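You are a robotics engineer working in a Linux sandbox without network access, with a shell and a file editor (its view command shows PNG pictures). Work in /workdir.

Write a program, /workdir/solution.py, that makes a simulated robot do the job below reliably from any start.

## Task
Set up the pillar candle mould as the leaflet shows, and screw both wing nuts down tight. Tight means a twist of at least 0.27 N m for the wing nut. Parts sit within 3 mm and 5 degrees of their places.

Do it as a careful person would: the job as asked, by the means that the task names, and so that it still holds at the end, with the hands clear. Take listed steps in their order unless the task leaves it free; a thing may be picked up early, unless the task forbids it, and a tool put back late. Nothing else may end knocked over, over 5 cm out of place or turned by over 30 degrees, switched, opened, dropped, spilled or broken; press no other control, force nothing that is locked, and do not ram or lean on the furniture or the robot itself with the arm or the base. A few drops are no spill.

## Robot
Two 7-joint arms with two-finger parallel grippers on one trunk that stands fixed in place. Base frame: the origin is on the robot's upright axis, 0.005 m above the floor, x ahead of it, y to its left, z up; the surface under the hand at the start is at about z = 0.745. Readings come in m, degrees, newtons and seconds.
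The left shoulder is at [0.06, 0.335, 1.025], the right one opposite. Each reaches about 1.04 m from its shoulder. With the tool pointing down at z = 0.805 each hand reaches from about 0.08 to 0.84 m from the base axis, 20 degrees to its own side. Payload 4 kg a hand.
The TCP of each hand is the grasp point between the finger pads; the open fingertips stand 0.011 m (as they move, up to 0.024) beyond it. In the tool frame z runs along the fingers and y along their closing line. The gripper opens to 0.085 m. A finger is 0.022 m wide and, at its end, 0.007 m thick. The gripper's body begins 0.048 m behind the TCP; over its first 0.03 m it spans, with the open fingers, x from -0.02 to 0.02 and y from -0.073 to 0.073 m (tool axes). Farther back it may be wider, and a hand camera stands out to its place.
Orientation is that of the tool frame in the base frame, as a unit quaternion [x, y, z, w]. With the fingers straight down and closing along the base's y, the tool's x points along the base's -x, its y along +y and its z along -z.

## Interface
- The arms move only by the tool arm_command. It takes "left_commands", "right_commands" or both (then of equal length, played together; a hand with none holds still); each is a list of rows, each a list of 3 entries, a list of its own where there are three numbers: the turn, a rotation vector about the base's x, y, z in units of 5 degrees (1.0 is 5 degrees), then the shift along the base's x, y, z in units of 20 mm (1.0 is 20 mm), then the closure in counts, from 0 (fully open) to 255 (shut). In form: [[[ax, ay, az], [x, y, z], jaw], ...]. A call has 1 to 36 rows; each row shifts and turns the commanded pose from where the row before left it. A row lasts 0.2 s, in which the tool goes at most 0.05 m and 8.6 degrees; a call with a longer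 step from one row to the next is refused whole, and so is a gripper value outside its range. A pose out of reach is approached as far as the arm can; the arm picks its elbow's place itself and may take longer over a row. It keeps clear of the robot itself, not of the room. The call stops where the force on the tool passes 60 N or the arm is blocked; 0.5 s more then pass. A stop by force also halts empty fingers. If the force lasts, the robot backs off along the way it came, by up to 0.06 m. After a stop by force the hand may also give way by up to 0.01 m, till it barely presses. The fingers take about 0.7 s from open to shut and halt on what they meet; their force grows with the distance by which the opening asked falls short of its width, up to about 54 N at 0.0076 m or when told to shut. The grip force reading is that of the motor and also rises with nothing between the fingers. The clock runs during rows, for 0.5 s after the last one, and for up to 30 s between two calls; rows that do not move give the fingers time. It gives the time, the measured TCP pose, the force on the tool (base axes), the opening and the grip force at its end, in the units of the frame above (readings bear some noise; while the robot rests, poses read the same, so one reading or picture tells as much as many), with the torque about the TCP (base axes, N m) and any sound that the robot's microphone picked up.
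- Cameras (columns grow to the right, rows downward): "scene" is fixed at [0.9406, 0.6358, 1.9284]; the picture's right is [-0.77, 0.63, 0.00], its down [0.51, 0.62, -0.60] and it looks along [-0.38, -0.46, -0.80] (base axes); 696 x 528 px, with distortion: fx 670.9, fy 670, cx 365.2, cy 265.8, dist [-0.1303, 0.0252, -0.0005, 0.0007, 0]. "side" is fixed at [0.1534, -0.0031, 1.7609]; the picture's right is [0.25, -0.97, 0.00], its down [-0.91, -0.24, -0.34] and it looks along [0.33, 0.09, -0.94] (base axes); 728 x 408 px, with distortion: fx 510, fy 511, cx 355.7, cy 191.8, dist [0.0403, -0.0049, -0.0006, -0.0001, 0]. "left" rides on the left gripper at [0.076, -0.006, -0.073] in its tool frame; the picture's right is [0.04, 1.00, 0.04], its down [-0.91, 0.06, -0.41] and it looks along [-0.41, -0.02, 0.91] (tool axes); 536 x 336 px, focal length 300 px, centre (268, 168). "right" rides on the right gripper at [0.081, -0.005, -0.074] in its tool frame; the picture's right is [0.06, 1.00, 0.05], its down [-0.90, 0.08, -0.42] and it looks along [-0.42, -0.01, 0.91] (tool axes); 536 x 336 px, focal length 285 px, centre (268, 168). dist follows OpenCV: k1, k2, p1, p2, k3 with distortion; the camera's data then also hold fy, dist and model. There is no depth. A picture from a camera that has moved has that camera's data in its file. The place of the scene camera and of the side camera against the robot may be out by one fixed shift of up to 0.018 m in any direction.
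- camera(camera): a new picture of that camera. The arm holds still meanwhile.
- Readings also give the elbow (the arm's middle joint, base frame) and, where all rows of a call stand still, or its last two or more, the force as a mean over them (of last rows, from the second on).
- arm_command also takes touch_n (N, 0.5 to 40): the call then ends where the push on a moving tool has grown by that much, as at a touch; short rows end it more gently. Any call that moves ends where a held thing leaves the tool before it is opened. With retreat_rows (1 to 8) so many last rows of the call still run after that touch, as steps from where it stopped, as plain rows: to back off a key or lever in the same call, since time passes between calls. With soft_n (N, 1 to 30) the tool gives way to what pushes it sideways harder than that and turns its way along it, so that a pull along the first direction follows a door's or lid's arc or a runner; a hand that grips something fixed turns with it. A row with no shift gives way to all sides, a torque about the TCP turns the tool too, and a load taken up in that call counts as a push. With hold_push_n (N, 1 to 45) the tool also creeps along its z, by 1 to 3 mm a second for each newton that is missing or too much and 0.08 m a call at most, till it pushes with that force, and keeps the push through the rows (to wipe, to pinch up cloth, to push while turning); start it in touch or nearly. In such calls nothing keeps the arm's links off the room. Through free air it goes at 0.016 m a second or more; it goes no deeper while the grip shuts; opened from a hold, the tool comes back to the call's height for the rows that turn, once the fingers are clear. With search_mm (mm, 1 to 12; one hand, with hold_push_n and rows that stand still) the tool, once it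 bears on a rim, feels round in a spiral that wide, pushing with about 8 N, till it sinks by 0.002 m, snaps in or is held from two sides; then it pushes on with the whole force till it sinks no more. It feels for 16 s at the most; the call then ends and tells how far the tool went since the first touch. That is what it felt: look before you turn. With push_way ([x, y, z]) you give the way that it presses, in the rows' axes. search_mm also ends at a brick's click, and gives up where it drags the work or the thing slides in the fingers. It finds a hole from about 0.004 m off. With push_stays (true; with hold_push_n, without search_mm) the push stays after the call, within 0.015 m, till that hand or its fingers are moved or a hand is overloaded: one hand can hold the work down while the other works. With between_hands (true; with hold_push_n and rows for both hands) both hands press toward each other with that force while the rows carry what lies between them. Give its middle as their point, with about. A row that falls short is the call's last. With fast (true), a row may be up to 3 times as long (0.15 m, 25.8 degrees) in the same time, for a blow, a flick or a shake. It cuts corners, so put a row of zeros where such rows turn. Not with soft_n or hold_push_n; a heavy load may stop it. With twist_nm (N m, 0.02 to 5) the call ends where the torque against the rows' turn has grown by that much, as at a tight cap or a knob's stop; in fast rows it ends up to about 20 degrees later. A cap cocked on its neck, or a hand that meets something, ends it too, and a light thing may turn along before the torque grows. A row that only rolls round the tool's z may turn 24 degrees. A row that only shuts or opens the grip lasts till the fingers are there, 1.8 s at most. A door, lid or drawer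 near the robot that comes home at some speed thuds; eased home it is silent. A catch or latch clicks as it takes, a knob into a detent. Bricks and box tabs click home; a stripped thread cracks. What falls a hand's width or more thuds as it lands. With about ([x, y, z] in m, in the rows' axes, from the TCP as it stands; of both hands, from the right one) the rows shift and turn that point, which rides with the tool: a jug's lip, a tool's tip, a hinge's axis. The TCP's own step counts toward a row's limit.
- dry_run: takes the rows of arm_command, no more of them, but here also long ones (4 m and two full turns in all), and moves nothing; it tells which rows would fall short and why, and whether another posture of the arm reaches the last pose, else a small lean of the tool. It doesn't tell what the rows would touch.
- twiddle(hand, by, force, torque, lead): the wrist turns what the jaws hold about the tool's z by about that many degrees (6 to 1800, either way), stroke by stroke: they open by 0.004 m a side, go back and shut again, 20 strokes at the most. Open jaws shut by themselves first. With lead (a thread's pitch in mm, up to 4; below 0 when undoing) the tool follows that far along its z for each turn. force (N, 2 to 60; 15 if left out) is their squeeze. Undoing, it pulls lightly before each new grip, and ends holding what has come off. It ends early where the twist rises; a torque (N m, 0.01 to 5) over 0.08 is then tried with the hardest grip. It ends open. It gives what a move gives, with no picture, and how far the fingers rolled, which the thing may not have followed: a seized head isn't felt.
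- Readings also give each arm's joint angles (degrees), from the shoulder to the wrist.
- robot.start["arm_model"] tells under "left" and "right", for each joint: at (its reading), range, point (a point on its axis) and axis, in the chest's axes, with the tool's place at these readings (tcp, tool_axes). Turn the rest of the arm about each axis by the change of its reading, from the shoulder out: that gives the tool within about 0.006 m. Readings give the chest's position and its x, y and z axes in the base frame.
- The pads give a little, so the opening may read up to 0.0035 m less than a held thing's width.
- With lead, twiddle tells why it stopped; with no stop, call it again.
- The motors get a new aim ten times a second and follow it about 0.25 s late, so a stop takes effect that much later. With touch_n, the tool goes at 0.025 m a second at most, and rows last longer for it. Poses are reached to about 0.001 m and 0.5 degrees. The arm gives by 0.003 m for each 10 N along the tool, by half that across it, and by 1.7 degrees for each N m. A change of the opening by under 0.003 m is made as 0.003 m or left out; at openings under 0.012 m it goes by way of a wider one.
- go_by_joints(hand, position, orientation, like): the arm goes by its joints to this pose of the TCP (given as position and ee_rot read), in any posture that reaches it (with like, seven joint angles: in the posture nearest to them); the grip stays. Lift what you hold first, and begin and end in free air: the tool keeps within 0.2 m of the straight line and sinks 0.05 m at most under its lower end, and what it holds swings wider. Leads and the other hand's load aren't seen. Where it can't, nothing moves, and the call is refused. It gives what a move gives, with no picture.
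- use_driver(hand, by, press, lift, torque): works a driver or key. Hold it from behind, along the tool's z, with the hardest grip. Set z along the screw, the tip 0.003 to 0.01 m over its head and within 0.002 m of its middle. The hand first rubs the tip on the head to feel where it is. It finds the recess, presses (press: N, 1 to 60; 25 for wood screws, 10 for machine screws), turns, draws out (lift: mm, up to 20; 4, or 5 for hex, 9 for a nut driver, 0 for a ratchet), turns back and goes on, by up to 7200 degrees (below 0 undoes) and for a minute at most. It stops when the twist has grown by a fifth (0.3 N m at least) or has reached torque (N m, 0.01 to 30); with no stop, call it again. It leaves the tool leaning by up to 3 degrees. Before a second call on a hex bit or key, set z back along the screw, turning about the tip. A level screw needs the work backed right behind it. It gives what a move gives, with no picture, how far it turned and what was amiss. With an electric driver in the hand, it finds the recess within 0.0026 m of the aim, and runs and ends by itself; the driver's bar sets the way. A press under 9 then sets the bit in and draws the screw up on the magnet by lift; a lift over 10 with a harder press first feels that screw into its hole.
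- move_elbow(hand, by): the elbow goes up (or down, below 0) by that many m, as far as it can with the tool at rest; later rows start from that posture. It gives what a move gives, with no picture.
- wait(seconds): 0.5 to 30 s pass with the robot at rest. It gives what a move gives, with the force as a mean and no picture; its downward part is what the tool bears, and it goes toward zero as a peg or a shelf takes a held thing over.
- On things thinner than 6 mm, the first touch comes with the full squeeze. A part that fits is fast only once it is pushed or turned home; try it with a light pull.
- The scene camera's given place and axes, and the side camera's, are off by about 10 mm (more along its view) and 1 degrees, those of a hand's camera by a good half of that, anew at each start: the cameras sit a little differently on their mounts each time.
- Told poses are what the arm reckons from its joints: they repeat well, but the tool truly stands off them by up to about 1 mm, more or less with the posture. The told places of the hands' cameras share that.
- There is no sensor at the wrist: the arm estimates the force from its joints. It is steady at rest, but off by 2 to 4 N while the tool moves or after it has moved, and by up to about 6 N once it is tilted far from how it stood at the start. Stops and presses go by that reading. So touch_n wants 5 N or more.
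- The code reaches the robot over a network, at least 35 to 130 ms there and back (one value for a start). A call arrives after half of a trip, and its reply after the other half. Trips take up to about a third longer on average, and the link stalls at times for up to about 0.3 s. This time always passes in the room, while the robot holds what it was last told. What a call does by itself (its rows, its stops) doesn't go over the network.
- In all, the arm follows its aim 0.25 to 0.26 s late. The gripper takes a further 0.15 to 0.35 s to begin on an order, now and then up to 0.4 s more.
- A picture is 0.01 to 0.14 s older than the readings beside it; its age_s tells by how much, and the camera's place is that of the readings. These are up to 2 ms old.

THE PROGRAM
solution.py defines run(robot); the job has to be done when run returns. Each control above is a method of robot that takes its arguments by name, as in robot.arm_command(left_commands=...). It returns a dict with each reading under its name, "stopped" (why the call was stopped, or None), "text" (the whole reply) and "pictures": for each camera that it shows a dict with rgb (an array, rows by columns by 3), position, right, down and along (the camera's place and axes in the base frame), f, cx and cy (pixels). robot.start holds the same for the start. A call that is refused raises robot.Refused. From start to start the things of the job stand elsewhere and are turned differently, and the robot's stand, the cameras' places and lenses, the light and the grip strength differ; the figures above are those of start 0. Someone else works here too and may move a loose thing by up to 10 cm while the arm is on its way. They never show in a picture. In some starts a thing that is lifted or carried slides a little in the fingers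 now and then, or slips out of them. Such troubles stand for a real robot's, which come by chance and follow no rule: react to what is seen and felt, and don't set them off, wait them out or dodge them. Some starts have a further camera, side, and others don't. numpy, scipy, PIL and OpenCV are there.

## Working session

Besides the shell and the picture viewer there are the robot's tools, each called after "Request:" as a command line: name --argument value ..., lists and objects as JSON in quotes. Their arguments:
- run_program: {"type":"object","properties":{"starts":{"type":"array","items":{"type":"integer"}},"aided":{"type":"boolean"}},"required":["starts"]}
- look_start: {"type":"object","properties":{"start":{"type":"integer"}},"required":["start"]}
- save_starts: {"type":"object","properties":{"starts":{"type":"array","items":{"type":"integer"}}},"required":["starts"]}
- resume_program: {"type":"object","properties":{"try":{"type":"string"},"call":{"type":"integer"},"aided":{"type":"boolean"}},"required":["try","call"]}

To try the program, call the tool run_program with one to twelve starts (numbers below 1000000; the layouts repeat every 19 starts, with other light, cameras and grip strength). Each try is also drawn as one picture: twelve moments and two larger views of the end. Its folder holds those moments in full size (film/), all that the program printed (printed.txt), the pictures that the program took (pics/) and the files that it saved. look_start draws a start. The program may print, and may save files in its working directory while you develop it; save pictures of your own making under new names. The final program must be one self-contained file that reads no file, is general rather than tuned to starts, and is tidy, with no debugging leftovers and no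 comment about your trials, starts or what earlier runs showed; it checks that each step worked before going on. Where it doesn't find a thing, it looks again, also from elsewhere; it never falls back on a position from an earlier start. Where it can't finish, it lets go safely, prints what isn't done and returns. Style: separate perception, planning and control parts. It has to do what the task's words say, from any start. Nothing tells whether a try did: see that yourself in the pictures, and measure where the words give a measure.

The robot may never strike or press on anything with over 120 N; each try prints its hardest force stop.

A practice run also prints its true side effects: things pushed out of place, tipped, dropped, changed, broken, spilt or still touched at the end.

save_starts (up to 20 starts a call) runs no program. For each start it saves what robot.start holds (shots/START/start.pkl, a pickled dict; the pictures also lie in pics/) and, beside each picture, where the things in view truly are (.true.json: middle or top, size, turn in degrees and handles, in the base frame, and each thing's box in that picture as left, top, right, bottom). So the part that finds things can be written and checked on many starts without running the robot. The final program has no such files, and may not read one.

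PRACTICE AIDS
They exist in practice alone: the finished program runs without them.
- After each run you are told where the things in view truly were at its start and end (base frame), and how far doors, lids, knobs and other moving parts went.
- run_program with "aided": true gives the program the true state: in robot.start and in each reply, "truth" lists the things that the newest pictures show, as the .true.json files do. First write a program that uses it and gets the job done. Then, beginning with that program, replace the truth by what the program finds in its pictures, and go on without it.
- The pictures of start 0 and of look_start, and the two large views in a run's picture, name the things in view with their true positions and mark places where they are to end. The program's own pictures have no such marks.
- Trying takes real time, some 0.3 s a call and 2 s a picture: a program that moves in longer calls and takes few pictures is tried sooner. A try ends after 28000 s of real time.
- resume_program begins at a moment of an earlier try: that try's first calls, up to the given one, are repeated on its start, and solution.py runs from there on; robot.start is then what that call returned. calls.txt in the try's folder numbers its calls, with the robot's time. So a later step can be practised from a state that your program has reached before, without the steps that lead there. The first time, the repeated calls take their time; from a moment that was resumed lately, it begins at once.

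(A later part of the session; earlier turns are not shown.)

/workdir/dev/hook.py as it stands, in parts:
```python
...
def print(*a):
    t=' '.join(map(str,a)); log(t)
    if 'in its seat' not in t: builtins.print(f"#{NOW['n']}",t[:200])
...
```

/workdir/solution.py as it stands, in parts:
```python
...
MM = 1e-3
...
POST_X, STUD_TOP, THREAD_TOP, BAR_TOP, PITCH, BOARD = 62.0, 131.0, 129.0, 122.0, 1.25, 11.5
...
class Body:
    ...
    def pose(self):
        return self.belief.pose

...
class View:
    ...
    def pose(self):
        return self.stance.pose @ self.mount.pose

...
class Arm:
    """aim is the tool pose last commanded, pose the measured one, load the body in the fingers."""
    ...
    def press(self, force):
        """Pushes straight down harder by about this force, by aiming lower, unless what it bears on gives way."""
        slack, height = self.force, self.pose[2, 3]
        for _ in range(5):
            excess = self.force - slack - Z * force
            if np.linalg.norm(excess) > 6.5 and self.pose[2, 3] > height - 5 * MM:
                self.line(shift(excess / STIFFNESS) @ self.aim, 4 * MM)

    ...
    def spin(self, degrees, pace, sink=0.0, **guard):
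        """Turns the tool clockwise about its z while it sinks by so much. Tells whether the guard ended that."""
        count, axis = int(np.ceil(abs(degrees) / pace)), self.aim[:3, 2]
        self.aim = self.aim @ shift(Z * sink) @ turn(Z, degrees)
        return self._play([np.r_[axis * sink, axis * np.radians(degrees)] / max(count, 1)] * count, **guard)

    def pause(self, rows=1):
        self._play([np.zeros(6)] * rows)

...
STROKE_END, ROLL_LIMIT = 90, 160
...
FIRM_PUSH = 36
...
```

View /workdir/view/b143.png

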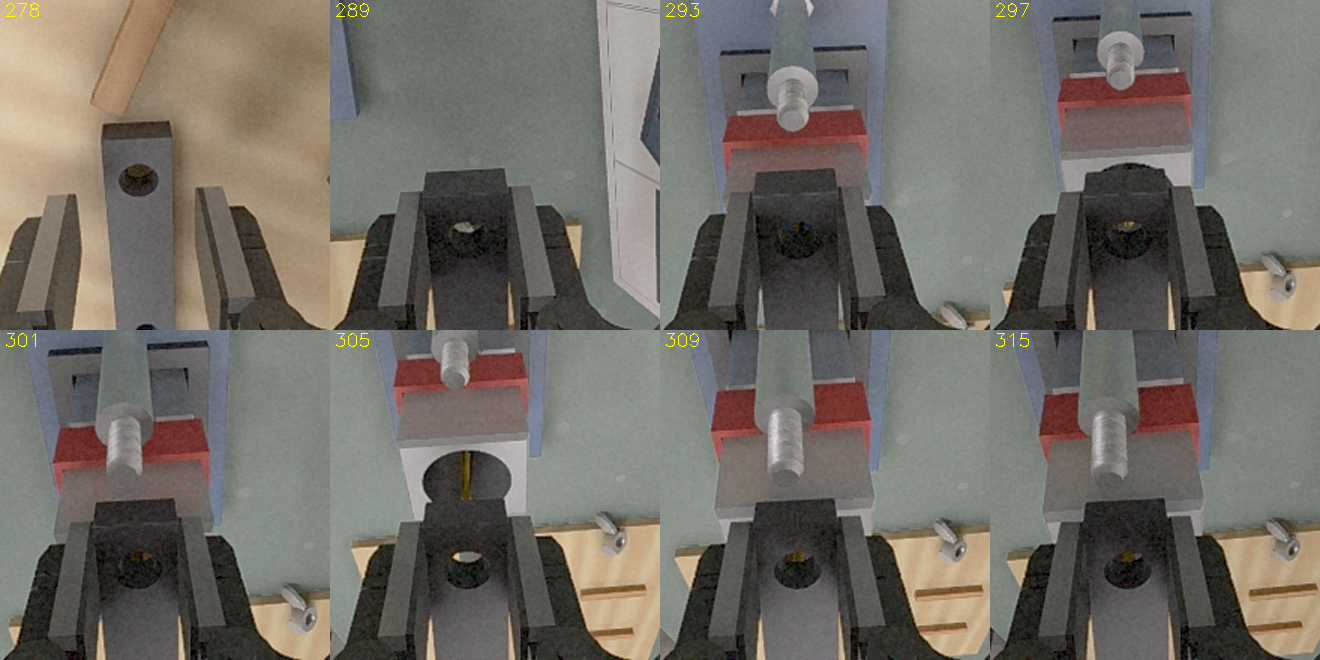

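View /workdir/view/s145.png

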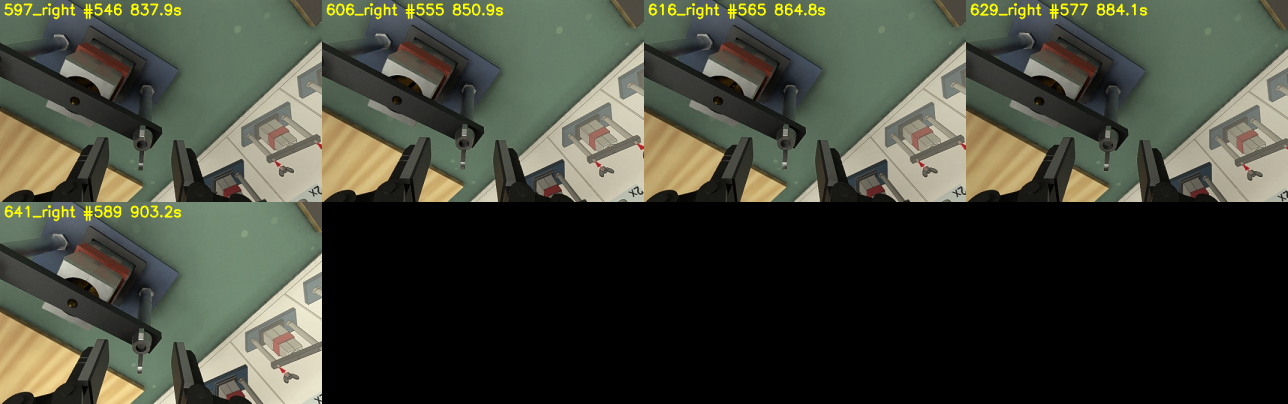

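```bash
cd /workdir; wc -l dev/src/*.py; cat dev/src/d4_scene.py
```

```text
   103 dev/src/a_geometry.py
   142 dev/src/b_shape.py
   228 dev/src/c_parts.py
   261 dev/src/d1_fit.py
   128 dev/src/d2_table.py
   175 dev/src/d3_find.py
   228 dev/src/d4_scene.py
    95 dev/src/e_kinematics.py
   126 dev/src/f1_ways.py
   285 dev/src/f2_grasps.py
   150 dev/src/g_arm.py
   121 dev/src/h1_crew.py
   234 dev/src/h2_handling.py
   170 dev/src/i_job.py
  2446 total
TABLE_HEIGHT, TALLEST = 0.745, 0.145
GROUNDS = ("table", "board")
SURE, GLIMPSED = 0.6, 0.35
FROM_AFAR = (14, 7, 4, 3, 2, 2)


def best_of(rated):
    return max(rated, key=lambda pair: pair[0])


def refit(views, body, others, reaches=FROM_AFAR):
    fit([(view, body) for view in views], [body.belief], others, reaches)
    return body


class Scene:
    """What is known of the table and the things on it. Mounted parts, by kind and seat, ride with the base."""

    def __init__(self, survey, base):
        self.survey, self.base = survey, base
        self.scale, self.loose, self.sticks, self.doubted = 1.0, [], [], []
        self.mounted, self.on_base = {}, {}
        self.measure([])

    def measure(self, close_ups):
        """Calibrates the cameras on the base and then finds the furniture."""
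        self.scale *= calibrate(self.survey + close_ups, self.base)
        if close_ups:
            self.scale *= calibrate(self.survey + close_ups, self.base, pads=True)
        self.kit, self.table = make_kit(self.scale), Table(self.survey, self.base.pose[2, 3])
        self.leaflet = find_leaflet(self.survey, self.base)[0]

    def mould(self):
        return [self.base, *self.mounted.values()]

    def things(self, but=None):
        things = [*self.mould(), self.leaflet, *self.sticks, *self.loose]
        return [body for body in things if body is not but]

    def obstacles(self, but=None, headroom=0.0):
        """All that a hand must keep clear of. The table's left end, with a shelf beyond it, counts as a wall."""
        return [barrier("table", (-1, 2), (-2, 2), (0, self.table.height + headroom)), *self.table.boards,
                barrier("wall", (-1, 2), (self.table.left_end + 0.03, 2), (0, 3)), *self.things(but)]

    def free_seats(self, kind):
        return [seat for seat in range(len(kind.seats)) if (kind.name, seat) not in self.mounted]

    def next_kind(self):
        return next(kind for kind in self.kit.values() if self.free_seats(kind))

    def loose_of(self, kind):
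        return [part for part in self.loose if part.kind == kind.name]

    def missing(self, kind):
        return len(self.free_seats(kind)) > len(self.loose_of(kind))

    def doubt(self, part):
        """Forgets a loose part; what shows in its place counts for less from now on."""
        self.loose.remove(part)
        self.doubted.append(part.middle)

    def _rated(self, kind, pose, views, others, reaches=(7, 5, 3, 2, 2)):
        body = refit(views, kind.body(pose, 15, 15), others, reaches)
        return merit(views, body, self.table, others), body

    def _candidates(self, kind, views, others, region):
        """Lists of rated bodies: lying in the usual ways, fallen onto a free seat or the base, leaning on the mould."""
        for lie in kind.lies:
            yield search(kind, lie, views, self.table, others, region)
        for seat in (self.base.pose @ kind.seats[seat] for seat in self.free_seats(kind)):
            if Plan.at(region, seat[:3, 3]):
                yield [self._rated(kind, seat @ shift(share * kind.entry) @ turn(Z, yaw), views, others)
                       for share in (0, 0.4, 0.8) for yaw in range(0, 180 if kind.screwed else 1, 20)]
        by_the_base = region & ndimage.binary_dilation(Plan.footprint([self.base]), iterations=10)
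        ledges = [self.table.height + height * MM for height in (3, 12, 20)]
        for lie in kind.lies if by_the_base.any() else ():
            yield search(kind, lie, views, self.table, others, by_the_base, ledges)
        by_the_mould = region & Plan.around(self.base.middle, 0.09 + kind.shape.radius / 2)
        for lie in kind.leanings() if by_the_mould.any() else ():
            yield search(kind, lie, views, self.table, others, by_the_mould)

    def _best(self, kind, views, others, region, enough, doubted=()):
        found = []
        for candidates in self._candidates(kind, views, others, region):
            found += [(value - sum(0.1 for place in doubted if np.linalg.norm(place - body.middle) < 0.03), body)
                      for value, body in candidates]
            found.sort(key=lambda result: -result[0])
            if found and found[0][0] > enough:
                break
        return found

    def take_stock(self, views, region, least):
        """Adds the missing parts that the views show over this region of the plan with at least this merit."""
        region = region & self.table.top & ~Plan.footprint([self.leaflet])
        for kind in map(self.kit.get, ("band", "bar", "half", "pin", "nut")):
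            if kind.screwed and self.table.wood and not self.sticks:
                self.sticks = [find_sticks(self.survey, self.table.wood, self.things())[0]]
            while self.missing(kind):
                found = self._best(kind, views, self.things(), region, SURE, self.doubted)
                if not found or found[0][0] < least:
                    break
                self.loose.append(kind.body(kind.levelled(found[0][1].pose)))

    def relocate(self, part, views):
        """The loose part as close views show it at or near its place, with its merit."""
        kind, others, radius = self.kit[part.kind], self.things(part), max(part.shape.radius, 0.04)
        for board in self.table.boards + self.sticks:
            board.belief.renew(board.pose, (2, 2, 0.1), (0.02, 0.02, 0.4))
            refit(views, board, self.things())
        found = [self._rated(kind, part.pose, views, others, FROM_AFAR)]
        if found[0][0] < SURE + 0.1:
            region = Plan.around(apply(part.pose, part.shape.heart), 0.7 * radius)
            near = self._best(kind, views, others, region, SURE + 0.1)
            found += [result for result in near if np.linalg.norm(result[1].middle - part.middle) < radius]
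            pose = best_of(found)[1].pose
            for axis, way in itertools.product((X, Y, Z), (-4 * MM, 4 * MM)):
                lever = np.linalg.norm(np.cross(kind.shape.skin - kind.shape.middle, axis), axis=1).max()
                rocked = pose @ about(kind.shape.middle, turn(axis, np.degrees(way / lever)))
                found.append(self._rated(kind, rocked, views, others))
        best, body = best_of(found)
        return best, kind.body(kind.levelled(body.pose))

    def confirm(self, part, view, earlier):
        """Corrects the part's pose by a view from just over it; tells whether it is still in its place."""
        kind, others = self.kit[part.kind], self.things(part)
        body = refit([view], kind.body(part.pose, (3, 3, 0.5), 1), others)
        if (np.linalg.norm(body.middle - part.middle) > 4 * MM
                or agreement([view], body, others) < 0.5 * agreement(earlier, part, others)):
            return False
        fit([(each, body) for each in (view, *earlier)], [body.belief, *(each.stance for each in earlier)], others,
            reaches=(4, 3, 2, 2))
        twist = twist_of(inverse(part.pose) @ body.pose)
        part.belief.pose = part.pose @ nudge(twist * [1, 1, 1, 0, 0, 1]) if tilt_of(part.pose) < 0.1 else body.pose
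        return True

    def follow_mould(self, views, held=()):
        """Follows the mould, which is loose on the table; tells whether the views show it."""
        belief, others = self.base.belief, [*self.things(), *held]
        last = shift(Z * (self.table.height - belief.pose[2, 3])) @ belief.pose

        def rated(pose):
            belief.renew(pose, (8, 8, 0.4), (0.03, 0.03, 5))
            fit(list(itertools.product(views, self.mould())), [belief], others, reaches=(8, 6, 4, 3, 2, 2))
            return agreement(views, self.base, others), belief.pose

        best = rated(last)
        if best[0] < SURE:
            best = best_of([best] + [rated(shift(way) @ last) for way in ring(4 * MM, 0, 6)])
        if best[0] < GLIMPSED:
            turned = [last @ turn(Z, yaw) for yaw in range(-60, 61, 3)]
            best = best_of(rated(pose) for _, pose in scan(views, self.base, turned, 0.12, 3 * MM, held)[:3])
        belief.pose = best[1] if best[0] >= GLIMPSED else last
        return best[0] >= GLIMPSED

    def follow_load(self, view, load):
        """The held part as the view shows it, for it may have slid or swung between the pads."""
        def rated(pose, place, angle):
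            body = refit([view], load.at(pose, place, angle, held=True), self.things())
            return agreement([view], body, self.things()), body

        kept = rated(load.pose, (0.4, 0.3, 1.5), (0.5, 1, 1))
        moved = best_of(rated(shift(Z * slide * MM) @ turn(Y, swung) @ load.pose, (10, 0.3, 10), (0.5, 10, 1))
                        for slide in (0, -8, 8, 18) for swung in (0, -12, 12))
        best, body = moved if moved[0] > max(kept[0] + 0.06, 0.45) else kept
        return body if best > 0.25 else load

    def follow_nut(self, view, seat, expected):
        """The pose of the nut on a stud: as the view shows it or, if it doesn't do so clearly, as expected."""
        kind, others = self.kit["nut"], self.things(self.mounted["nut", seat])
        stud = self.base.pose @ kind.seats[seat]
        height = np.clip(expected[2, 3], self.bar_top(), stud[2, 3] + 3 * MM)
        expected = pose_of((swing(expected[:3, 2], Z) @ expected)[:3, :3], [*expected[:2, 3], height])
        on_stud = [pose_of(expected[:3, :3], [*stud[:2, 3], height + lift * MM]) for lift in (0, 3, -3)]
        best = 0.45, expected
        for yaw, pose in itertools.product(sorted(range(-90, 90, 15), key=abs), [*on_stud, expected]):
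            nut = kind.body(pose @ turn(Z, yaw), (0.4, 0.4, 1), (0.1, 0.1, 10))
            refit([view], nut, others, (7, 4, 3, 2, 2))
            best = best_of([best, (agreement([view], nut, others), nut.pose)])
            if best[0] > SURE:
                break
        return best[1]

    def bar_top(self):
        return self.base.pose[2, 3] + BAR_TOP * self.scale * MM

    def mount(self, kind, seat, pose):
        """Notes that a part stands upright in a seat, at this pose."""
        local = inverse(self.base.pose) @ pose
        local = self.on_base[kind.name, seat] = about(apply(local, kind.shape.middle), swing(local[:3, 2], Z)) @ local
        self.mounted[kind.name, seat] = Body(kind.name, kind.shape.moved(local), self.base.belief)

    def check_seat(self, part, views):
        """Counts the part as mounted if the views show it properly in a free seat, and tells whether they do."""
        kind, others = self.kit[part.kind], self.things(part)
        body = max((refit(views, kind.body(part.pose, 4, 3), others, FROM_AFAR[skip:]) for skip in range(3)),
                   key=lambda fitted: agreement(views, fitted, others))
        for seat, same in itertools.product(self.free_seats(kind), kind.symmetries):
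            pose = kind.levelled(body.pose) @ same
            if kind.sits(inverse(self.base.pose @ kind.seats[seat]) @ pose) and agreement(views, body, others) > 0.48:
                self.loose.remove(part)
                self.mount(kind, seat, pose)
                self.review(views)
                return True
        return False

    def review(self, views):
        """Until a nut holds them, counts mounted parts as loose again if they should show in their seats but don't."""
        if not any(self.kit[name].screwed for name, _ in self.mounted):
            for part in list(self.mounted.values()):
                shown = unhidden(views, part, self.things())
                if shown > 0.12 and agreement(views, part, self.things()) < min(0.45, 0.8 * shown):
                    self.loosen(part)

    def loosen(self, part):
        """The part as a loose one, which it counts as from now on."""
        for key in [key for key, body in self.mounted.items() if body is part]:
            del self.mounted[key]
            part = self.kit[part.kind].body(self.base.pose @ self.on_base[key])
            self.loose.insert(0, part)
        return part

    def premature(self):
        """The parts that are on the mould before their turn, in the order of the leaflet."""
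        names = list(self.kit)
        return [part for name in names[names.index(self.next_kind().name) + 1:] for part in self.things()
                if part.kind == name and np.linalg.norm((part.middle - self.base.middle)[:2]) < 0.04]
```

```bash
cd /workdir; cat dev/src/h2_handling.py
```

```text
class Handler:
    """With one arm, pushes a part along, or picks it up and puts it down or into its seat."""

    def __init__(self, crew, part, transfer):
        self.crew, self.scene, self.part, self.kind = crew, crew.scene, part, crew.scene.kit[part.kind]
        self.arm, self.grasp, self.target = transfer.arm, transfer.grasp, transfer.target

    def _approach(self, views):
        """Brings the open fingers near the part and looks at it once more; gives the tool's pose for the grasp."""
        arm, grasp, part = self.arm, self.grasp, self.part
        back = shift(-Z * grasp.standoff)
        self.crew.use(arm)
        arm.set_opening(grasp.opening)
        self.crew.travel(arm, part.pose @ grasp.tool @ back)
        if not self.scene.confirm(part, arm.look(), views):
            raise Trouble(f"the {part.kind} is no longer where it was")
        tool, arm.aim = part.pose @ grasp.tool, arm.pose
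        arm.feel(tool @ back)
        return tool

    def push(self, views):
        """Closes the fingers round the part, short of gripping it, and slides it to the target."""
        arm, part = self.arm, self.part
        if not self._reach(self._approach(views)):
            raise Trouble(f"the fingers did not get round the {part.kind}")
        arm.set_opening(self.grasp.width + 1.5 * MM)
        arm.feel(shift((self.target - part.pose)[:3, 3] * [1, 1, 0]) @ arm.aim)
        part.belief.pose = arm.pose @ inverse(self.grasp.tool)
        self.let_go()

    def pick(self, views):
        arm, grasp, part, tool = self.arm, self.grasp, self.part, self._approach(views)
        if self._reach(tool):
            arm.set_opening(grasp.width - self.kind.squeeze)
        if not (arm.opening < grasp.width and grasp.fits(arm.width)):
            self.let_go()
            raise Trouble(f"the fingers did not get the {part.kind}")
        sag = twist_of(inverse(arm.pose) @ tool) * [1, 0, 1, 0, 1, 0]
        arm.load = part.at(nudge(sag) @ inverse(grasp.tool), held=True)
        self.scene.loose.remove(part)

    def _reach(self, tool):
        """Brings the open fingers round the part. Where they come close to the ground, they feel for it first."""
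        arm, grasp = self.arm, self.grasp
        grounds = [body for body in self.scene.obstacles() if body.kind in GROUNDS]
        spares = [spare for spare in np.arange(0.25, 2.6, 0.25) * MM
                  if touches(fingers(grasp.width), shift(-Z * spare) @ tool, grounds, 0)]
        if not spares:
            arm.feel(tool)
            return apart(arm.pose, tool)[0] < 2.5 * MM
        lift = spares[0] - 0.9 * MM + (fingertip(grasp.opening) - fingertip(grasp.width)) * tool[2, 2]
        if not arm.feel(shift(Z * 2 * MM) @ tool):
            arm.feel(shift(-Z * (lift + 4 * MM)) @ tool)
        if arm.pose[2, 3] + lift > tool[2, 3] + 3 * MM:
            return False
        arm.line(at_height(tool, arm.pose[2, 3] + lift))
        return True

    def set_down(self, pose, rest):
        """Lowers the part to about this pose till it stands on something, and lets go for it to come to rest."""
        self.crew.travel(self.arm, shift(Z * 0.015) @ pose @ inverse(self.arm.load.pose))
        self.arm.feel(shift(-Z * 8 * MM) @ pose @ inverse(self.arm.load.pose))
        self.let_go(rest)

    def put_back(self):
        """Lowers the part where it is or, if that is no safe place, returns it to where it lay."""
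        arm, table = self.arm, self.scene.table
        skin = apply(arm.pose @ arm.load.pose, arm.load.shape.skin)
        ground = shift(Z * (table.height - skin[:, 2].min())) @ arm.pose
        if not (Plan.at(table.from_edge, skin).min() > 0.06
                and line_is_clear(arm.pose, ground, self.grasp.opening, self.scene.things(), 5 * MM, arm.load)):
            with contextlib.suppress(NoWay):
                self.set_down(self.part.pose, self.part.pose)
                return
        arm.feel(at_height(arm.aim, table.height))
        self.let_go()

    def insert(self):
        """Lowers the part into its seat, guided by pictures that show both."""
        arm, kind, scene = self.arm, self.kind, self.scene
        seat = inverse(scene.base.pose) @ self.target.pose
        entry = kind.seats[self.target.seat][:3, :3] @ kind.entry

        def tool(offset):
            return scene.base.pose @ shift(offset) @ seat @ inverse(arm.load.pose)

        def within(depth):
            return arm.pose[2, 3] < tool(Z * depth * MM)[2, 3]

        if kind.screwed:
            seat = seat @ turn(Z, arm.kinematics.roll_of(tool(entry)) + STROKE_END)
        self.crew.travel(arm, tool(entry))
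        missed = False
        for _ in range(5):
            self._look()
            off = (arm.pose - tool(entry))[:3, 3]
            if np.linalg.norm(off * [1, 1, 0.4]) > 5 * MM or apart(arm.pose, tool(entry))[1] > 5:
                self.crew.travel(arm, tool(entry))
                continue
            arm.aim = arm.pose
            arm.move(tool(Z * (entry[2] + max(off[2], 0))), 4 * MM)
            arm.feel(tool(-Z * 4 * MM))
            if missed and not within(2.8) and not kind.screwed:
                arm.grope()
                arm.feel(at_height(arm.aim, tool(-Z * 4 * MM)[2, 3]))
            if within(5 if kind.screwed else 7 if missed else 2.8):
                return
            missed = True
            arm.line(at_height(arm.aim, tool(entry)[2, 3]), 0.01)
        raise Trouble(f"the {kind.name} does not go into its seat")

    def _look(self):
        arm, scene = self.arm, self.scene
        view = arm.look()
        arm.load = scene.follow_load(view, arm.load)
        if not (scene.follow_mould([view], [arm.load])
                or scene.follow_mould(self.crew.look_over(scene.base.middle, 2, arms=[arm]), [arm.load])):
            raise Trouble("the mould is not where it was")

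    def start_thread(self):
        """Turns the nut, which the fingers have just set on its stud, into the thread and opens them."""
        arm, seat = self.arm, self.target.seat
        held, arm.load = arm.load.pose, None
        self.scene.mount(self.kind, seat, arm.pose @ held)
        arm.ease()
        arm.spin(STROKE_END - arm.roll, 15, hold_push_n=5)
        arm.aim = arm.pose
        self.scene.mount(self.kind, seat, arm.pose @ held)
        arm.set_opening(self.grasp.opening)

    def let_go(self, rest=None):
        """Opens and withdraws the fingers; what they held counts as loose until it has been looked at."""
        arm = self.arm
        if arm.load:
            self.scene.loose.insert(0, self.part.at(arm.pose @ arm.load.pose if rest is None else rest))
            arm.load = None
        arm.ease()
        arm.set_opening(self.grasp.opening)
        arm.line(arm.aim @ shift(-Z * self.grasp.standoff), 0.012)
        self.crew.rise(arm, CLEAR)
        arm.set_opening(WIDE_OPEN)


STROKE_END, ROLL_LIMIT = 90, 160
TIGHT, TWIST_NOISE = 0.27, 0.11
FIRM_PUSH = 36


class Screwing:
    """Screws one wing nut down by half turns.

    The pads grip the wings' flat sides and the fingertips push on the hub, so that the loose base stays put.
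    """

    def __init__(self, crew, arm, seat):
        self.crew, self.scene, self.kind, self.arm, self.seat = crew, crew.scene, crew.scene.kit["nut"], arm, seat
        mm = self.scene.scale * MM
        self.hold, self.opening = shift(Z * (13 * mm + fingertip(3 * mm))) @ DOWN, 39 * mm + 2 * GAP
        self.nut, self.lead = self.scene.base.pose @ self.scene.on_base["nut", seat], PITCH * mm / 360
        self.thread_left = min((THREAD_TOP - BAR_TOP) * mm, self.nut[2, 3] - self.scene.bar_top())
        self.idle_twists, self.seated = [TWIST_NOISE], False

    def finish(self):
        arm = self.arm
        if arm.opening == WIDE_OPEN:
            self.crew.use(arm)
            arm.set_opening(self.opening)
            self.crew.travel(arm, shift(Z * 0.025) @ self._wound_back() @ self.hold)
        for _ in range(26):
            self._grip()
            start = arm.roll
            self.seated = self.seated or self._run_down()
            tight = self.seated and self._tighten()
            self.thread_left -= (arm.roll - start) * self.lead
            self._note_nut(shift(-Z * (arm.roll - start) * self.lead) @ self.nut @ turn(Z, start - arm.roll))
            arm.ease()
            arm.set_opening(self.opening)
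            if tight:
                return
        raise Trouble("the wing nut does not get tight")

    def _note_nut(self, pose):
        self.nut = pose
        self.scene.mount(self.kind, self.seat, pose)

    def _wound_back(self):
        """Of the nut's two like poses the one that leaves the hand the longer stroke."""
        return min((self.nut @ same for same in self.kind.symmetries),
                   key=lambda nut: (self.arm.kinematics.roll_of(nut @ self.hold) + ROLL_LIMIT - 15) % 360)

    def _grip(self):
        """Turns the open fingers back, centres them on the nut by a picture and shuts them on its wings."""
        arm, scene, nut = self.arm, self.scene, self._wound_back()
        arm.spin(arm.kinematics.roll_of(nut @ self.hold) - arm.roll, 22.5)
        view = arm.look()
        scene.follow_mould([view])
        self.nut = scene.follow_nut(view, self.seat, nut)
        for lift in (0, 2, 4):
            arm.aim = arm.pose
            arm.feel(shift(Z * lift * MM) @ self.nut @ self.hold)
            arm.set_opening(0)
            if MM < arm.width < 7 * MM:
                return
            arm.set_opening(self.opening)
        del scene.mounted["nut", self.seat]
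        raise Lost("the wing nut is not on its stud", self.nut[:3, 3])

    def _run_down(self):
        """Turns the nut on by one stroke, slowly once it nears the bar; tells whether it met a twist."""
        arm = self.arm
        near = min(self.nut[2, 3] - self.scene.bar_top(), self.thread_left) < 2 * MM
        arm.press(FIRM_PUSH if near else 12)
        degrees = min(180, STROKE_END - arm.roll)
        if arm.spin(degrees, 8 if near else 20, degrees * self.lead, twist_nm=0.3):
            return True
        self.idle_twists.append(arm.torque[2])
        return False

    def _tighten(self):
        """Turns on in small steps; tells whether the twist came to be over the one asked for beyond doubt."""
        arm, twists = self.arm, []
        arm.press(FIRM_PUSH)
        while self.seated and arm.roll < ROLL_LIMIT:
            arm.spin(4, 2)
            twists.append(arm.torque[2] - np.median(self.idle_twists))
            if any(np.mean(twists[-count:]) > TIGHT + 3 * TWIST_NOISE / np.sqrt(count)
                   for count in range(3, len(twists) + 1)):
                return True
            self.seated = len(twists) < 6 or np.mean(twists[-4:]) > 0.15
            if self.seated and len(twists) == 9:
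                arm.press(12)
        return False
```

```bash
cd /workdir; cat dev/src/g_arm.py; cat dev/src/i_job.py
```

```text
# ======================================================================
# Control: one arm with its gripper and camera
# ======================================================================

WIDE_OPEN = 0.085
STIFFNESS = np.array([5000, 5000, 2800])


class NoWay(Trouble):
    """The arm can't get to a pose."""


class Lost(Trouble):
    """A part is gone from the place where it was last known to be."""

    def __init__(self, text, place):
        super().__init__(text)
        self.place = place


class Arm:
    """aim is the tool pose last commanded, pose the measured one, load the body in the fingers."""

    def __init__(self, robot, side):
        self.robot, self.side = robot, side
        self.kinematics = Kinematics(robot.start["arm_model"][side], np.array(robot.start["chest position"]))
        self._read(robot.start)
        self.aim, self.opening, self.load = self.pose, self.width, None
        self.mount = Belief(inverse(self.pose) @ camera_pose(robot.camera(camera=side)["pictures"][side]), 7, 0.7)

    def _read(self, reply):
        def reading(name):
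            return np.array(reply[f"{self.side}_{name}"], float)

        self.pose = pose_of(Rotation.from_quat(reading("ee_rot")).as_matrix(), reading("position"))
        self.force, self.torque, self.joints = reading("ft_force"), reading("ft_torque"), reading("joint angles")
        self.width = float(reading("width"))

    def _note(self, reply, guarded=False):
        """Takes in a move's reply and tells whether the move was stopped, as only a guarded one may be."""
        self._read(reply)
        why = reply["stopped"] or ""
        if why:
            self.aim = self.pose
        if "left the tool" in why or (self.load and self.width < self.opening + 1.2 * MM):
            self.load = None
            raise Lost("the part left the fingers", self.pose[:3, 3])
        if why and not guarded:
            raise Trouble(why)
        return bool(why)

    def _play(self, steps, **guard):
        jaw = float(np.clip((85.2 - self.opening / MM) / 0.336, 0, 255))
        rows = [[list(np.degrees(step[3:]) / 5), list(step[:3] / 0.02), jaw] for step in steps]
        return any(self._note(self.robot.arm_command(**{f"{self.side}_commands": rows[i:i + 36]}, **guard), bool(guard))
                   for i in range(0, len(rows), 36))

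    def line(self, goal, pace=0.02, swing_pace=5.0, **guard):
        """Goes straight to the goal, by so much a row. Tells whether the guard ended the move early."""
        start, way = self.aim, goal[:3, 3] - self.aim[:3, 3]
        distance, angle = apart(start, goal)
        count = max(1, int(np.ceil(max(distance / pace, angle / swing_pace) - 1e-6)))
        self.aim = goal
        if self._play([np.r_[way, twist_of(goal @ inverse(start))[3:]] / count] * count, **guard):
            if "touch_n" in guard:
                self.aim = between(start, goal, (self.pose[:3, 3] - start[:3, 3]) @ way / (distance ** 2 + 1e-12))
            return True
        return False

    def move(self, goal, pace=0.02):
        """Goes straight through free air and makes sure that it arrived."""
        self.line(goal, pace)
        distance, angle = apart(self.pose, goal)
        if distance > 6 * MM or angle > 4:
            self.aim = self.pose
            raise Trouble("the arm fell short of its aim")

    def jump(self, goal, joints):
        """Goes by the joints to a posture. A move that bulges or is refused is made in two halves."""
        halfway = (joints + self.joints) / 2
        middle = self.kinematics.forward(halfway)
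        bulge = (middle - (self.pose + goal) / 2)[:3, 3]
        if bulge[2] > -0.035 and np.linalg.norm(bulge) < 0.15:
            try:
                reply = self.robot.go_by_joints(hand=self.side, position=list(goal[:3, 3]), like=list(joints),
                                                orientation=list(Rotation.from_matrix(goal[:3, :3]).as_quat()))
                self.aim = goal
                self._note(reply)
                return
            except self.robot.Refused as refusal:
                if abs(joints - self.joints).max() < 50:
                    raise NoWay(f"the arm finds no way: {refusal}") from None
        self.jump(middle, halfway)
        self.jump(goal, joints)

    def feel(self, goal):
        """Goes gently toward the goal and stops at a touch, which it tells."""
        return self.line(goal, 5 * MM, touch_n=7)

    def climb(self, route):
        if route.first is not self.aim:
            self.move(route.first, 0.012 if self.load else 0.03)

    def follow(self, route):
        """Goes from the route's first pose to its goal, or as near to it as it gets without a touch."""
        self.jump(route.last, route.way[-1])
        if route.last is not route.goal and self.feel(route.goal):
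            self.move(shift(Z * 8 * MM) @ self.aim)

    def press(self, force):
        """Pushes straight down harder by about this force, by aiming lower, unless what it bears on gives way."""
        slack, height = self.force, self.pose[2, 3]
        for _ in range(5):
            excess = self.force - slack - Z * force
            if np.linalg.norm(excess) > 6.5 and self.pose[2, 3] > height - 5 * MM:
                self.line(shift(excess / STIFFNESS) @ self.aim, 4 * MM)

    def ease(self):
        """Ends a push."""
        if self.pose[2, 3] > self.aim[2, 3] + 0.5 * MM:
            self.line(shift(Z * (self.pose[2, 3] - self.aim[2, 3])) @ self.aim, 6 * MM)

    def grope(self):
        """Feels round for the opening on whose rim the load stands."""
        self._play([np.zeros(6)] * 2, hold_push_n=8, search_mm=4, push_way=[0, 0, -1])
        self.aim = self.pose

    @property
    def roll(self):
        return self.kinematics.roll_of(self.pose)

    def spin(self, degrees, pace, sink=0.0, **guard):
        """Turns the tool clockwise about its z while it sinks by so much. Tells whether the guard ended that."""
        count, axis = int(np.ceil(abs(degrees) / pace)), self.aim[:3, 2]
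        self.aim = self.aim @ shift(Z * sink) @ turn(Z, degrees)
        return self._play([np.r_[axis * sink, axis * np.radians(degrees)] / max(count, 1)] * count, **guard)

    def pause(self, rows=1):
        self._play([np.zeros(6)] * rows)

    def set_opening(self, opening):
        if abs(opening - self.opening) > MM:
            self.opening = float(np.clip(opening, 0, WIDE_OPEN))
            self.pause()

    def look(self):
        self.pause()
        return View(self.robot.camera(camera=self.side)["pictures"][self.side], self.mount, self.width)


# ======================================================================
# The job
# ======================================================================

MOST_STEPS, MOST_SETBACKS, MOST_VAIN_HUNTS = 100, 20, 3


class Hopeless(Exception):
    """Trying again will not help."""


class Job:
    """Looks at the next part, moves it one step toward its seat and looks again, till all is in place."""

    def __init__(self, crew):
        self.crew, self.scene = crew, crew.get_bearings()
        self.clue, self.shunned, self.tight, self.handler = self.scene.base.middle, [], set(), None
        self.vain_hunts = 0

    def undone(self):
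        steps = [f"placing a {kind.name}" for kind in self.scene.kit.values() for _ in self.scene.free_seats(kind)]
        return steps + ["tightening a nut"] * (2 - len(self.tight))

    def work(self):
        setbacks, step = 0, self.take_stock
        for _ in range(MOST_STEPS):
            try:
                step()
                step = self.advance
            except Trouble as trouble:
                print(f"Setback: {trouble}.")
                setbacks, step = setbacks + 1, self.recover
                self.clue = trouble.place if isinstance(trouble, Lost) else self.scene.base.middle
            if not self.undone():
                return
            if setbacks > MOST_SETBACKS or self.vain_hunts > MOST_VAIN_HUNTS:
                break
        raise Hopeless("too many tries have failed")

    def take_stock(self):
        scene = self.scene
        by_the_boards = ndimage.distance_transform_edt(~scene.table.raised) * Plan.STEP < 0.12
        scene.take_stock(scene.survey, by_the_boards, 0.57)
        for board in scene.table.boards:
            if any(map(scene.missing, scene.kit.values())):
                self.look_around(board.middle)

    def recover(self):
        """Empties the hand and, after a setback near the mould, checks what has been mounted."""
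        self.free_hand()
        if np.linalg.norm((self.clue - self.scene.base.middle)[:2]) < 0.15:
            with contextlib.suppress(NoWay):
                self.look_around(self.scene.base.middle)

    def advance(self):
        scene = self.scene
        for seat in {seat for name, seat in scene.mounted if name == "nut"} - self.tight:
            Screwing(self.crew, self.handler.arm, seat).finish()
            self.tight.add(seat)
            print("A wing nut is tight.")
            self.free_hand()
            return
        if scene.missing(scene.next_kind()):
            self.hunt()
        kind = scene.next_kind()
        if not scene.loose_of(kind):
            raise Hopeless(f"no {kind.name} is to be found")
        part, views = self.inspect(scene.loose_of(kind)[0])
        if not part:
            print(f"A {kind.name} is in its seat.")
        elif scene.premature():
            self.move_on(*self.inspect(scene.loosen(scene.premature()[-1])))
        else:
            self.move_on(part, views)

    def look_around(self, place):
        scene = self.scene
        views = self.crew.look_over(np.r_[place[:2], scene.table.height + 0.02], 2)
        if np.linalg.norm(place[:2] - scene.base.middle[:2]) < 0.02 and scene.follow_mould(views):
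            scene.review(views)
        scene.take_stock(views, Plan.around(place, 0.22), 0.52)
        return views

    def hunt(self):
        """Looks over more and more of the table till the parts that are due have turned up."""
        def way_to(place):
            return np.linalg.norm(place[:2] - self.clue[:2])

        scene, seen = self.scene, []
        likely = [scene.base.middle, *(board.middle for board in scene.table.boards)]
        grid = [place for place in lattice(0.6, 0.24) + [0.42, 0] if place[0] < 0.8 and Plan.at(scene.table.top, place)]
        for place in [self.clue, *sorted(likely, key=way_to), *sorted(grid, key=way_to)]:
            with contextlib.suppress(NoWay):
                seen.append((self.look_around(place), Plan.around(place, 0.22)))
            if not scene.missing(scene.next_kind()):
                return
        self.vain_hunts += 1
        for views, region in seen:
            scene.take_stock(views, region, 0.4)

    def inspect(self, part):
        """Looks closely at a part. Gives it as it lies, or None if it is due and in its seat, and the views."""
        scene, views = self.scene, []
        marks = apply(part.pose, part.shape.skin[::len(part.shape.skin) // 25])
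        for count in range(1, 5):
            views.append(self.crew.look_at(part.middle, 0.12 + part.shape.radius, 27, views, marks=marks))
            if count == 1:
                continue
            if np.linalg.norm(part.middle - scene.base.middle) < 0.1:
                if scene.follow_mould(views) and part.kind == scene.next_kind().name and scene.check_seat(part, views):
                    return None, views
            sureness, found = scene.relocate(part, views)
            if sureness > 0.7 - 0.07 * count or sureness < 0.2:
                break
        if sureness < 0.42:
            scene.doubt(part)
            raise Lost(f"the {part.kind} is not where it was thought to be", part.middle)
        scene.loose[scene.loose.index(part)] = found
        return found, views

    def move_on(self, part, views):
        """Brings the part into its seat, or to a place and attitude from which it can get there."""
        move = Planner(self.scene, part, self.crew.arms, self.shunned).plan()
        if not move:
            self.scene.doubt(part)
            raise Lost(f"there is no way to grip the {part.kind}", part.middle)
        self.handler = handler = Handler(self.crew, part, move)
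        target = move.target
        self.shunned.append(part.pose @ move.grasp.tool)
        if isinstance(move, Push):
            handler.push(views)
            return
        handler.pick(views)
        try:
            if target.seat is None:
                handler.set_down(target.pose, target.then.pose)
                return
            handler.insert()
        except NoWay:
            self.shunned.append(target.pose @ move.grasp.tool)
            raise
        if handler.kind.screwed:
            handler.start_thread()
        else:
            handler.let_go()

    def free_hand(self):
        """Gets the hand empty, open and clear of the table."""
        arm = self.crew.active
        if arm.load:
            self.handler.put_back()
        elif arm.opening < WIDE_OPEN - MM:
            self.handler.let_go()
        else:
            self.crew.rise(arm, CLEAR)


def run(robot):
    crew, job = Crew(robot), None
    try:
        job = Job(crew)
        job.work()
    except (Trouble, Hopeless, robot.Refused) as trouble:
        print(f"Giving up: {trouble}.")
    with contextlib.suppress(Trouble, robot.Refused):
        if job:
            job.free_hand()
        crew.use(None)
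    undone = job.undone() if job else ["the whole job"]
    print("Not done: " + ", ".join(undone) + "." if undone else "The mould is set up and both wing nuts are tight.")
```

```bash
cd /workdir; ls runs/046_start145; cat runs/046_start145/printed.txt; sed -n '585,640p' runs/046_start145/calls.txt | cut -c1-220
```

```text
calls.txt
film
film.png
pics
printed.txt
solution.py
A pin is in its seat.
A half is in its seat.
A half is in its seat.
A band is in its seat.
A bar is in its seat.
A wing nut is tight.
A wing nut is tight.
The mould is set up and both wing nuts are tight.
585 897.2 s arm_command
586 898.6 s arm_command
587 902.3 s arm_command
588 903.1 s arm_command
589 903.2 s camera
590 904.1 s arm_command
591 905.7 s arm_command
592 907.1 s arm_command
593 908.1 s arm_command
594 908.9 s arm_command
595 909.8 s arm_command
596 914.9 s arm_command
597 916.3 s arm_command
598 917.3 s arm_command
599 918.3 s arm_command
600 919.1 s arm_command
601 920.1 s arm_command
602 921.1 s arm_command
603 922.1 s arm_command
604 923.2 s arm_command
605 924.2 s arm_command
606 925.2 s arm_command
607 926.2 s arm_command
608 927.2 s arm_command
609 928.3 s arm_command
610 929.3 s arm_command
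611 930.1 s arm_command
612 931.1 s arm_command
613 932.1 s arm_command
614 933.2 s arm_command
615 935.0 s arm_command
616 936.5 s arm_command
617 937.7 s arm_command
618 938.5 s arm_command
619 939.9 s arm_command
620 941.3 s arm_command
621 948.1 s go_by_joints
```

```bash
cd /workdir; cat dev/mk.sh; cp dev/final_v3.py solution.py; cat >> solution.py <<'EOF'


def run(robot):
    s = robot.start
    side = min(("left", "right"), key=lambda k: s[k + "_width"])
    def show(tag):
        r = robot.camera(camera="scene")
        t = {x["name"]: x for x in r["truth"]} if isinstance(r["truth"], list) else r["truth"]
        b = [(k, v) for k, v in t.items() if "base" in k or "nut" in k]
        print(tag, "roll %.1f" % arm.roll, "pos", arm.pose[:3, 3].round(4), "F", arm.force.round(1), "T", arm.torque.round(2), "w", arm.width)
        print("    ", [(k, v.get("middle"), v.get("turn")) for k, v in b])
    arm = Arm(robot, side)
    arm.opening = 0
    show("start")
    degrees = min(180, STROKE_END - arm.roll)
    print(degrees, arm.spin(degrees, 8, degrees * PITCH * MM / 360, twist_nm=0.3))
    show("spun")
    arm.press(FIRM_PUSH)
    show("pressed")
    for i in range(13):
        arm.spin(4, 2)
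        show(f"step{i}")
        if i == 8:
            arm.press(12)
EOF
```

```text
#!/bin/bash
# mk.sh [plain | resume-try calls]
cd /workdir; cat dev/src/*.py > solution.py
if [ "$1" != plain ]; then
  cat dev/hook.py >> solution.py
  if [ -n "$1" ]; then echo "RESUME=('$1',$2)" >> solution.py; else echo "RESUME=None" >> solution.py; fi
  [ -f dev/extra.py ] && cat dev/extra.py >> solution.py
fi
python3 -c "exec(open('solution.py').read())" && wc -l solution.py
```

Request:
resume_program --try "046_start145" --call 595 --aided true

```text
start 145: the program ran to its end; ended at 936 s after 37 calls; force stops 0; side effects: mould nut is still touched; picture: runs/047_start145/film.png
truly, at the start (base frame, m): mould base middle [0.581, -0.038, 0.82], turned 15.0 degrees; wick pin middle [0.659, 0.268, 0.825], turned 163.0 degrees; mould half middle [0.563, 0.327, 0.816], turned -63.0 degrees; mould half middle [0.531, 0.268, 0.816], turned 14.0 degrees; clamp band middle [0.558, -0.218, 0.78], turned 127.0 degrees; top bar middle [0.632, -0.333, 0.779], turned -39.0 degrees; wing nut middle [0.438, -0.414, 0.776], turned -11.0 degrees; wing nut middle [0.458, -0.221, 0.775], turned -17.0 degrees; mould half board middle [0.654, 0.272, 0.764], turned -98.0 degrees; mould clamp board middle [0.567, -0.323, 0.768], turned -98.0 degrees
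truly, at the end (base frame, m): mould base middle [0.601, -0.008, 0.82], turned -54.0 degrees; wick pin middle [0.601, -0.009, 0.821], turned 51.0 degrees; mould half middle [0.593, 0.002, 0.817], turned 126.0 degrees; mould half middle [0.609, -0.019, 0.817], turned -54.0 degrees; clamp band middle [0.601, -0.008, 0.822], turned 126.0 degrees; top bar middle [0.601, -0.008, 0.868], turned -54.0 degrees; wing nut middle [0.635, -0.055, 0.883], turned -96.0 degrees; wing nut middle [0.567, 0.038, 0.883], turned -90.0 degrees; mould leaflet middle [0.872, -0.067, 0.891], turned -96.0 degrees; mould clamp board middle [0.566, -0.323, 0.768], turned -98.0 degrees; mould half board middle [0.654, 0.272, 0.764], turned -98.0 degrees
2.7 pos [ 0.6274 -0.0569  0.9093] F [-2.3 -1.9 30.6] T [-0.07  0.14  0.18] w 0.0031
     [('mould base', None, None), ('wing nut', None, None)]
180 True
spun roll 70.4 pos [ 0.6282 -0.0559  0.9075] F [-1.7 -0.1 -1. ] T [-0.13  0.32  0.01] w 0.0036
     [('mould base', None, None), ('wing nut', None, None)]
pressed roll 70.3 pos [ 0.6295 -0.0557  0.9075] F [-5.5 -2.  31.7] T [-0.4   0.15  0.03] w 0.0036
     [('mould base', None, None), ('wing nut', None, None)]
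step0 roll 73.9 pos [ 0.6311 -0.0554  0.9076] F [-1.5 -0.8 28.6] T [-0.21  0.34  0.43] w 0.0039
     [('mould base', None, None), ('wing nut', None, None)]
step1 roll 77.9 pos [ 0.6322 -0.0554  0.9075] F [-0.3 -1.1 31.2] T [0.06 0.45 0.37] w 0.0039
     [('mould base', None, None), ('wing nut', None, None)]
step2 roll 81.6 pos [ 0.6323 -0.0555  0.9075] F [-0.1  0.  29.3] T [-0.64  0.01  0.38] w 0.0039
     [('mould base', None, None), ('wing nut', None, None)]
step3 roll 85.4 pos [ 0.6325 -0.0555  0.9075] F [ 0.6 -0.3 30.8] T [-0.62  0.24  0.5 ] w 0.0039
     [('mould base', None, None), ('wing nut', None, None)]
step4 roll 89.6 pos [ 0.6327 -0.0557  0.9075] F [ 1.6  0.1 30. ] T [-0.23  0.64  0.5 ] w 0.0039
     [('mould base', None, None), ('wing nut', None, None)]
step5 roll 93.4 pos [ 0.6329 -0.0557  0.9076] F [ 0.4 -1.  31. ] T [-0.45  0.2   0.47] w 0.0039
     [('mould base', None, None), ('wing nut', None, None)]
step6 roll 97.8 pos [ 0.633  -0.0559  0.9076] F [ 0.9 -1.7 29.4] T [-0.15  0.3   0.41] w 0.0039
     [('mould base', None, None), ('wing nut', None, None)]
step7 roll 101.4 pos [ 0.6329 -0.0559  0.9076] F [ 1.5 -1.3 30.3] T [-0.46  0.35  0.38] w 0.0039
     [('mould base', None, None), ('wing nut', None, None)]
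step8 roll 105.6 pos [ 0.6328 -0.056   0.9076] F [ 1.7 -1.4 28.2] T [-0.17  0.24  0.59] w 0.0039
     [('mould base', None, None), ('wing nut', None, None)]
step9 roll 109.5 pos [ 0.6333 -0.0554  0.9076] F [-0.7 -3.  39.2] T [-0.22  0.22  0.47] w 0.0039
     [('mould base', None, None), ('wing nut', None, None)]
step10 roll 113.7 pos [ 0.6337 -0.0557  0.9073] F [ 0.4 -2.  37.6] T [-0.22  0.4   0.5 ] w 0.0039
     [('mould base', None, None), ('wing nut', None, None)]
step11 roll 117.6 pos [ 0.6339 -0.0557  0.9073] F [ 1.1 -1.2 37.1] T [-0.27  0.51  0.68] w 0.0039
     [('mould base', None, None), ('wing nut', None, None)]
step12 roll 121.6 pos [ 0.6339 -0.0558  0.9073] F [ 1.3 -2.3 38.9] T [-0.35  0.45  0.55] w 0.0039
     [('mould base', None, None), ('wing nut', None, None)]
```

```bash
cd /workdir; cp dev/final_v3.py solution.py; cat >> solution.py <<'EOF'


def run(robot):
    s = robot.start
    side = min(("left", "right"), key=lambda k: s[k + "_width"])
    def show(tag):
        r = robot.camera(camera="scene")
        b = [x for x in r["truth"] if "base" in x["name"] or "nut" in x["name"]]
        print(tag, "roll %.1f" % arm.roll, "F", arm.force.round(1), [[v for k, v in x.items() if "turn" in k or "yaw" in k] for x in b])
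    arm = Arm(robot, side)
    arm.opening = 0
    show("start")
    degrees = min(180, STROKE_END - arm.roll)
    print(degrees, arm.spin(degrees, 8, degrees * PITCH * MM / 360, twist_nm=0.3))
    show("spun")
    arm.press(FIRM_PUSH)
    show("pressed")
    for size, count in ((4, 2), (1, 12), (0.4, 12), (0.0, 5), (2, 6)):
        tw = []
        for i in range(count):
            arm.spin(size, 2) if size else arm.pause(3)
            tw.append(arm.torque[2])
        print(size, np.round(tw, 2), "mean %.3f sd %.3f" % (np.mean(tw), np.std(tw)))
        show("  ")
EOF
```

```text
(no output)
```

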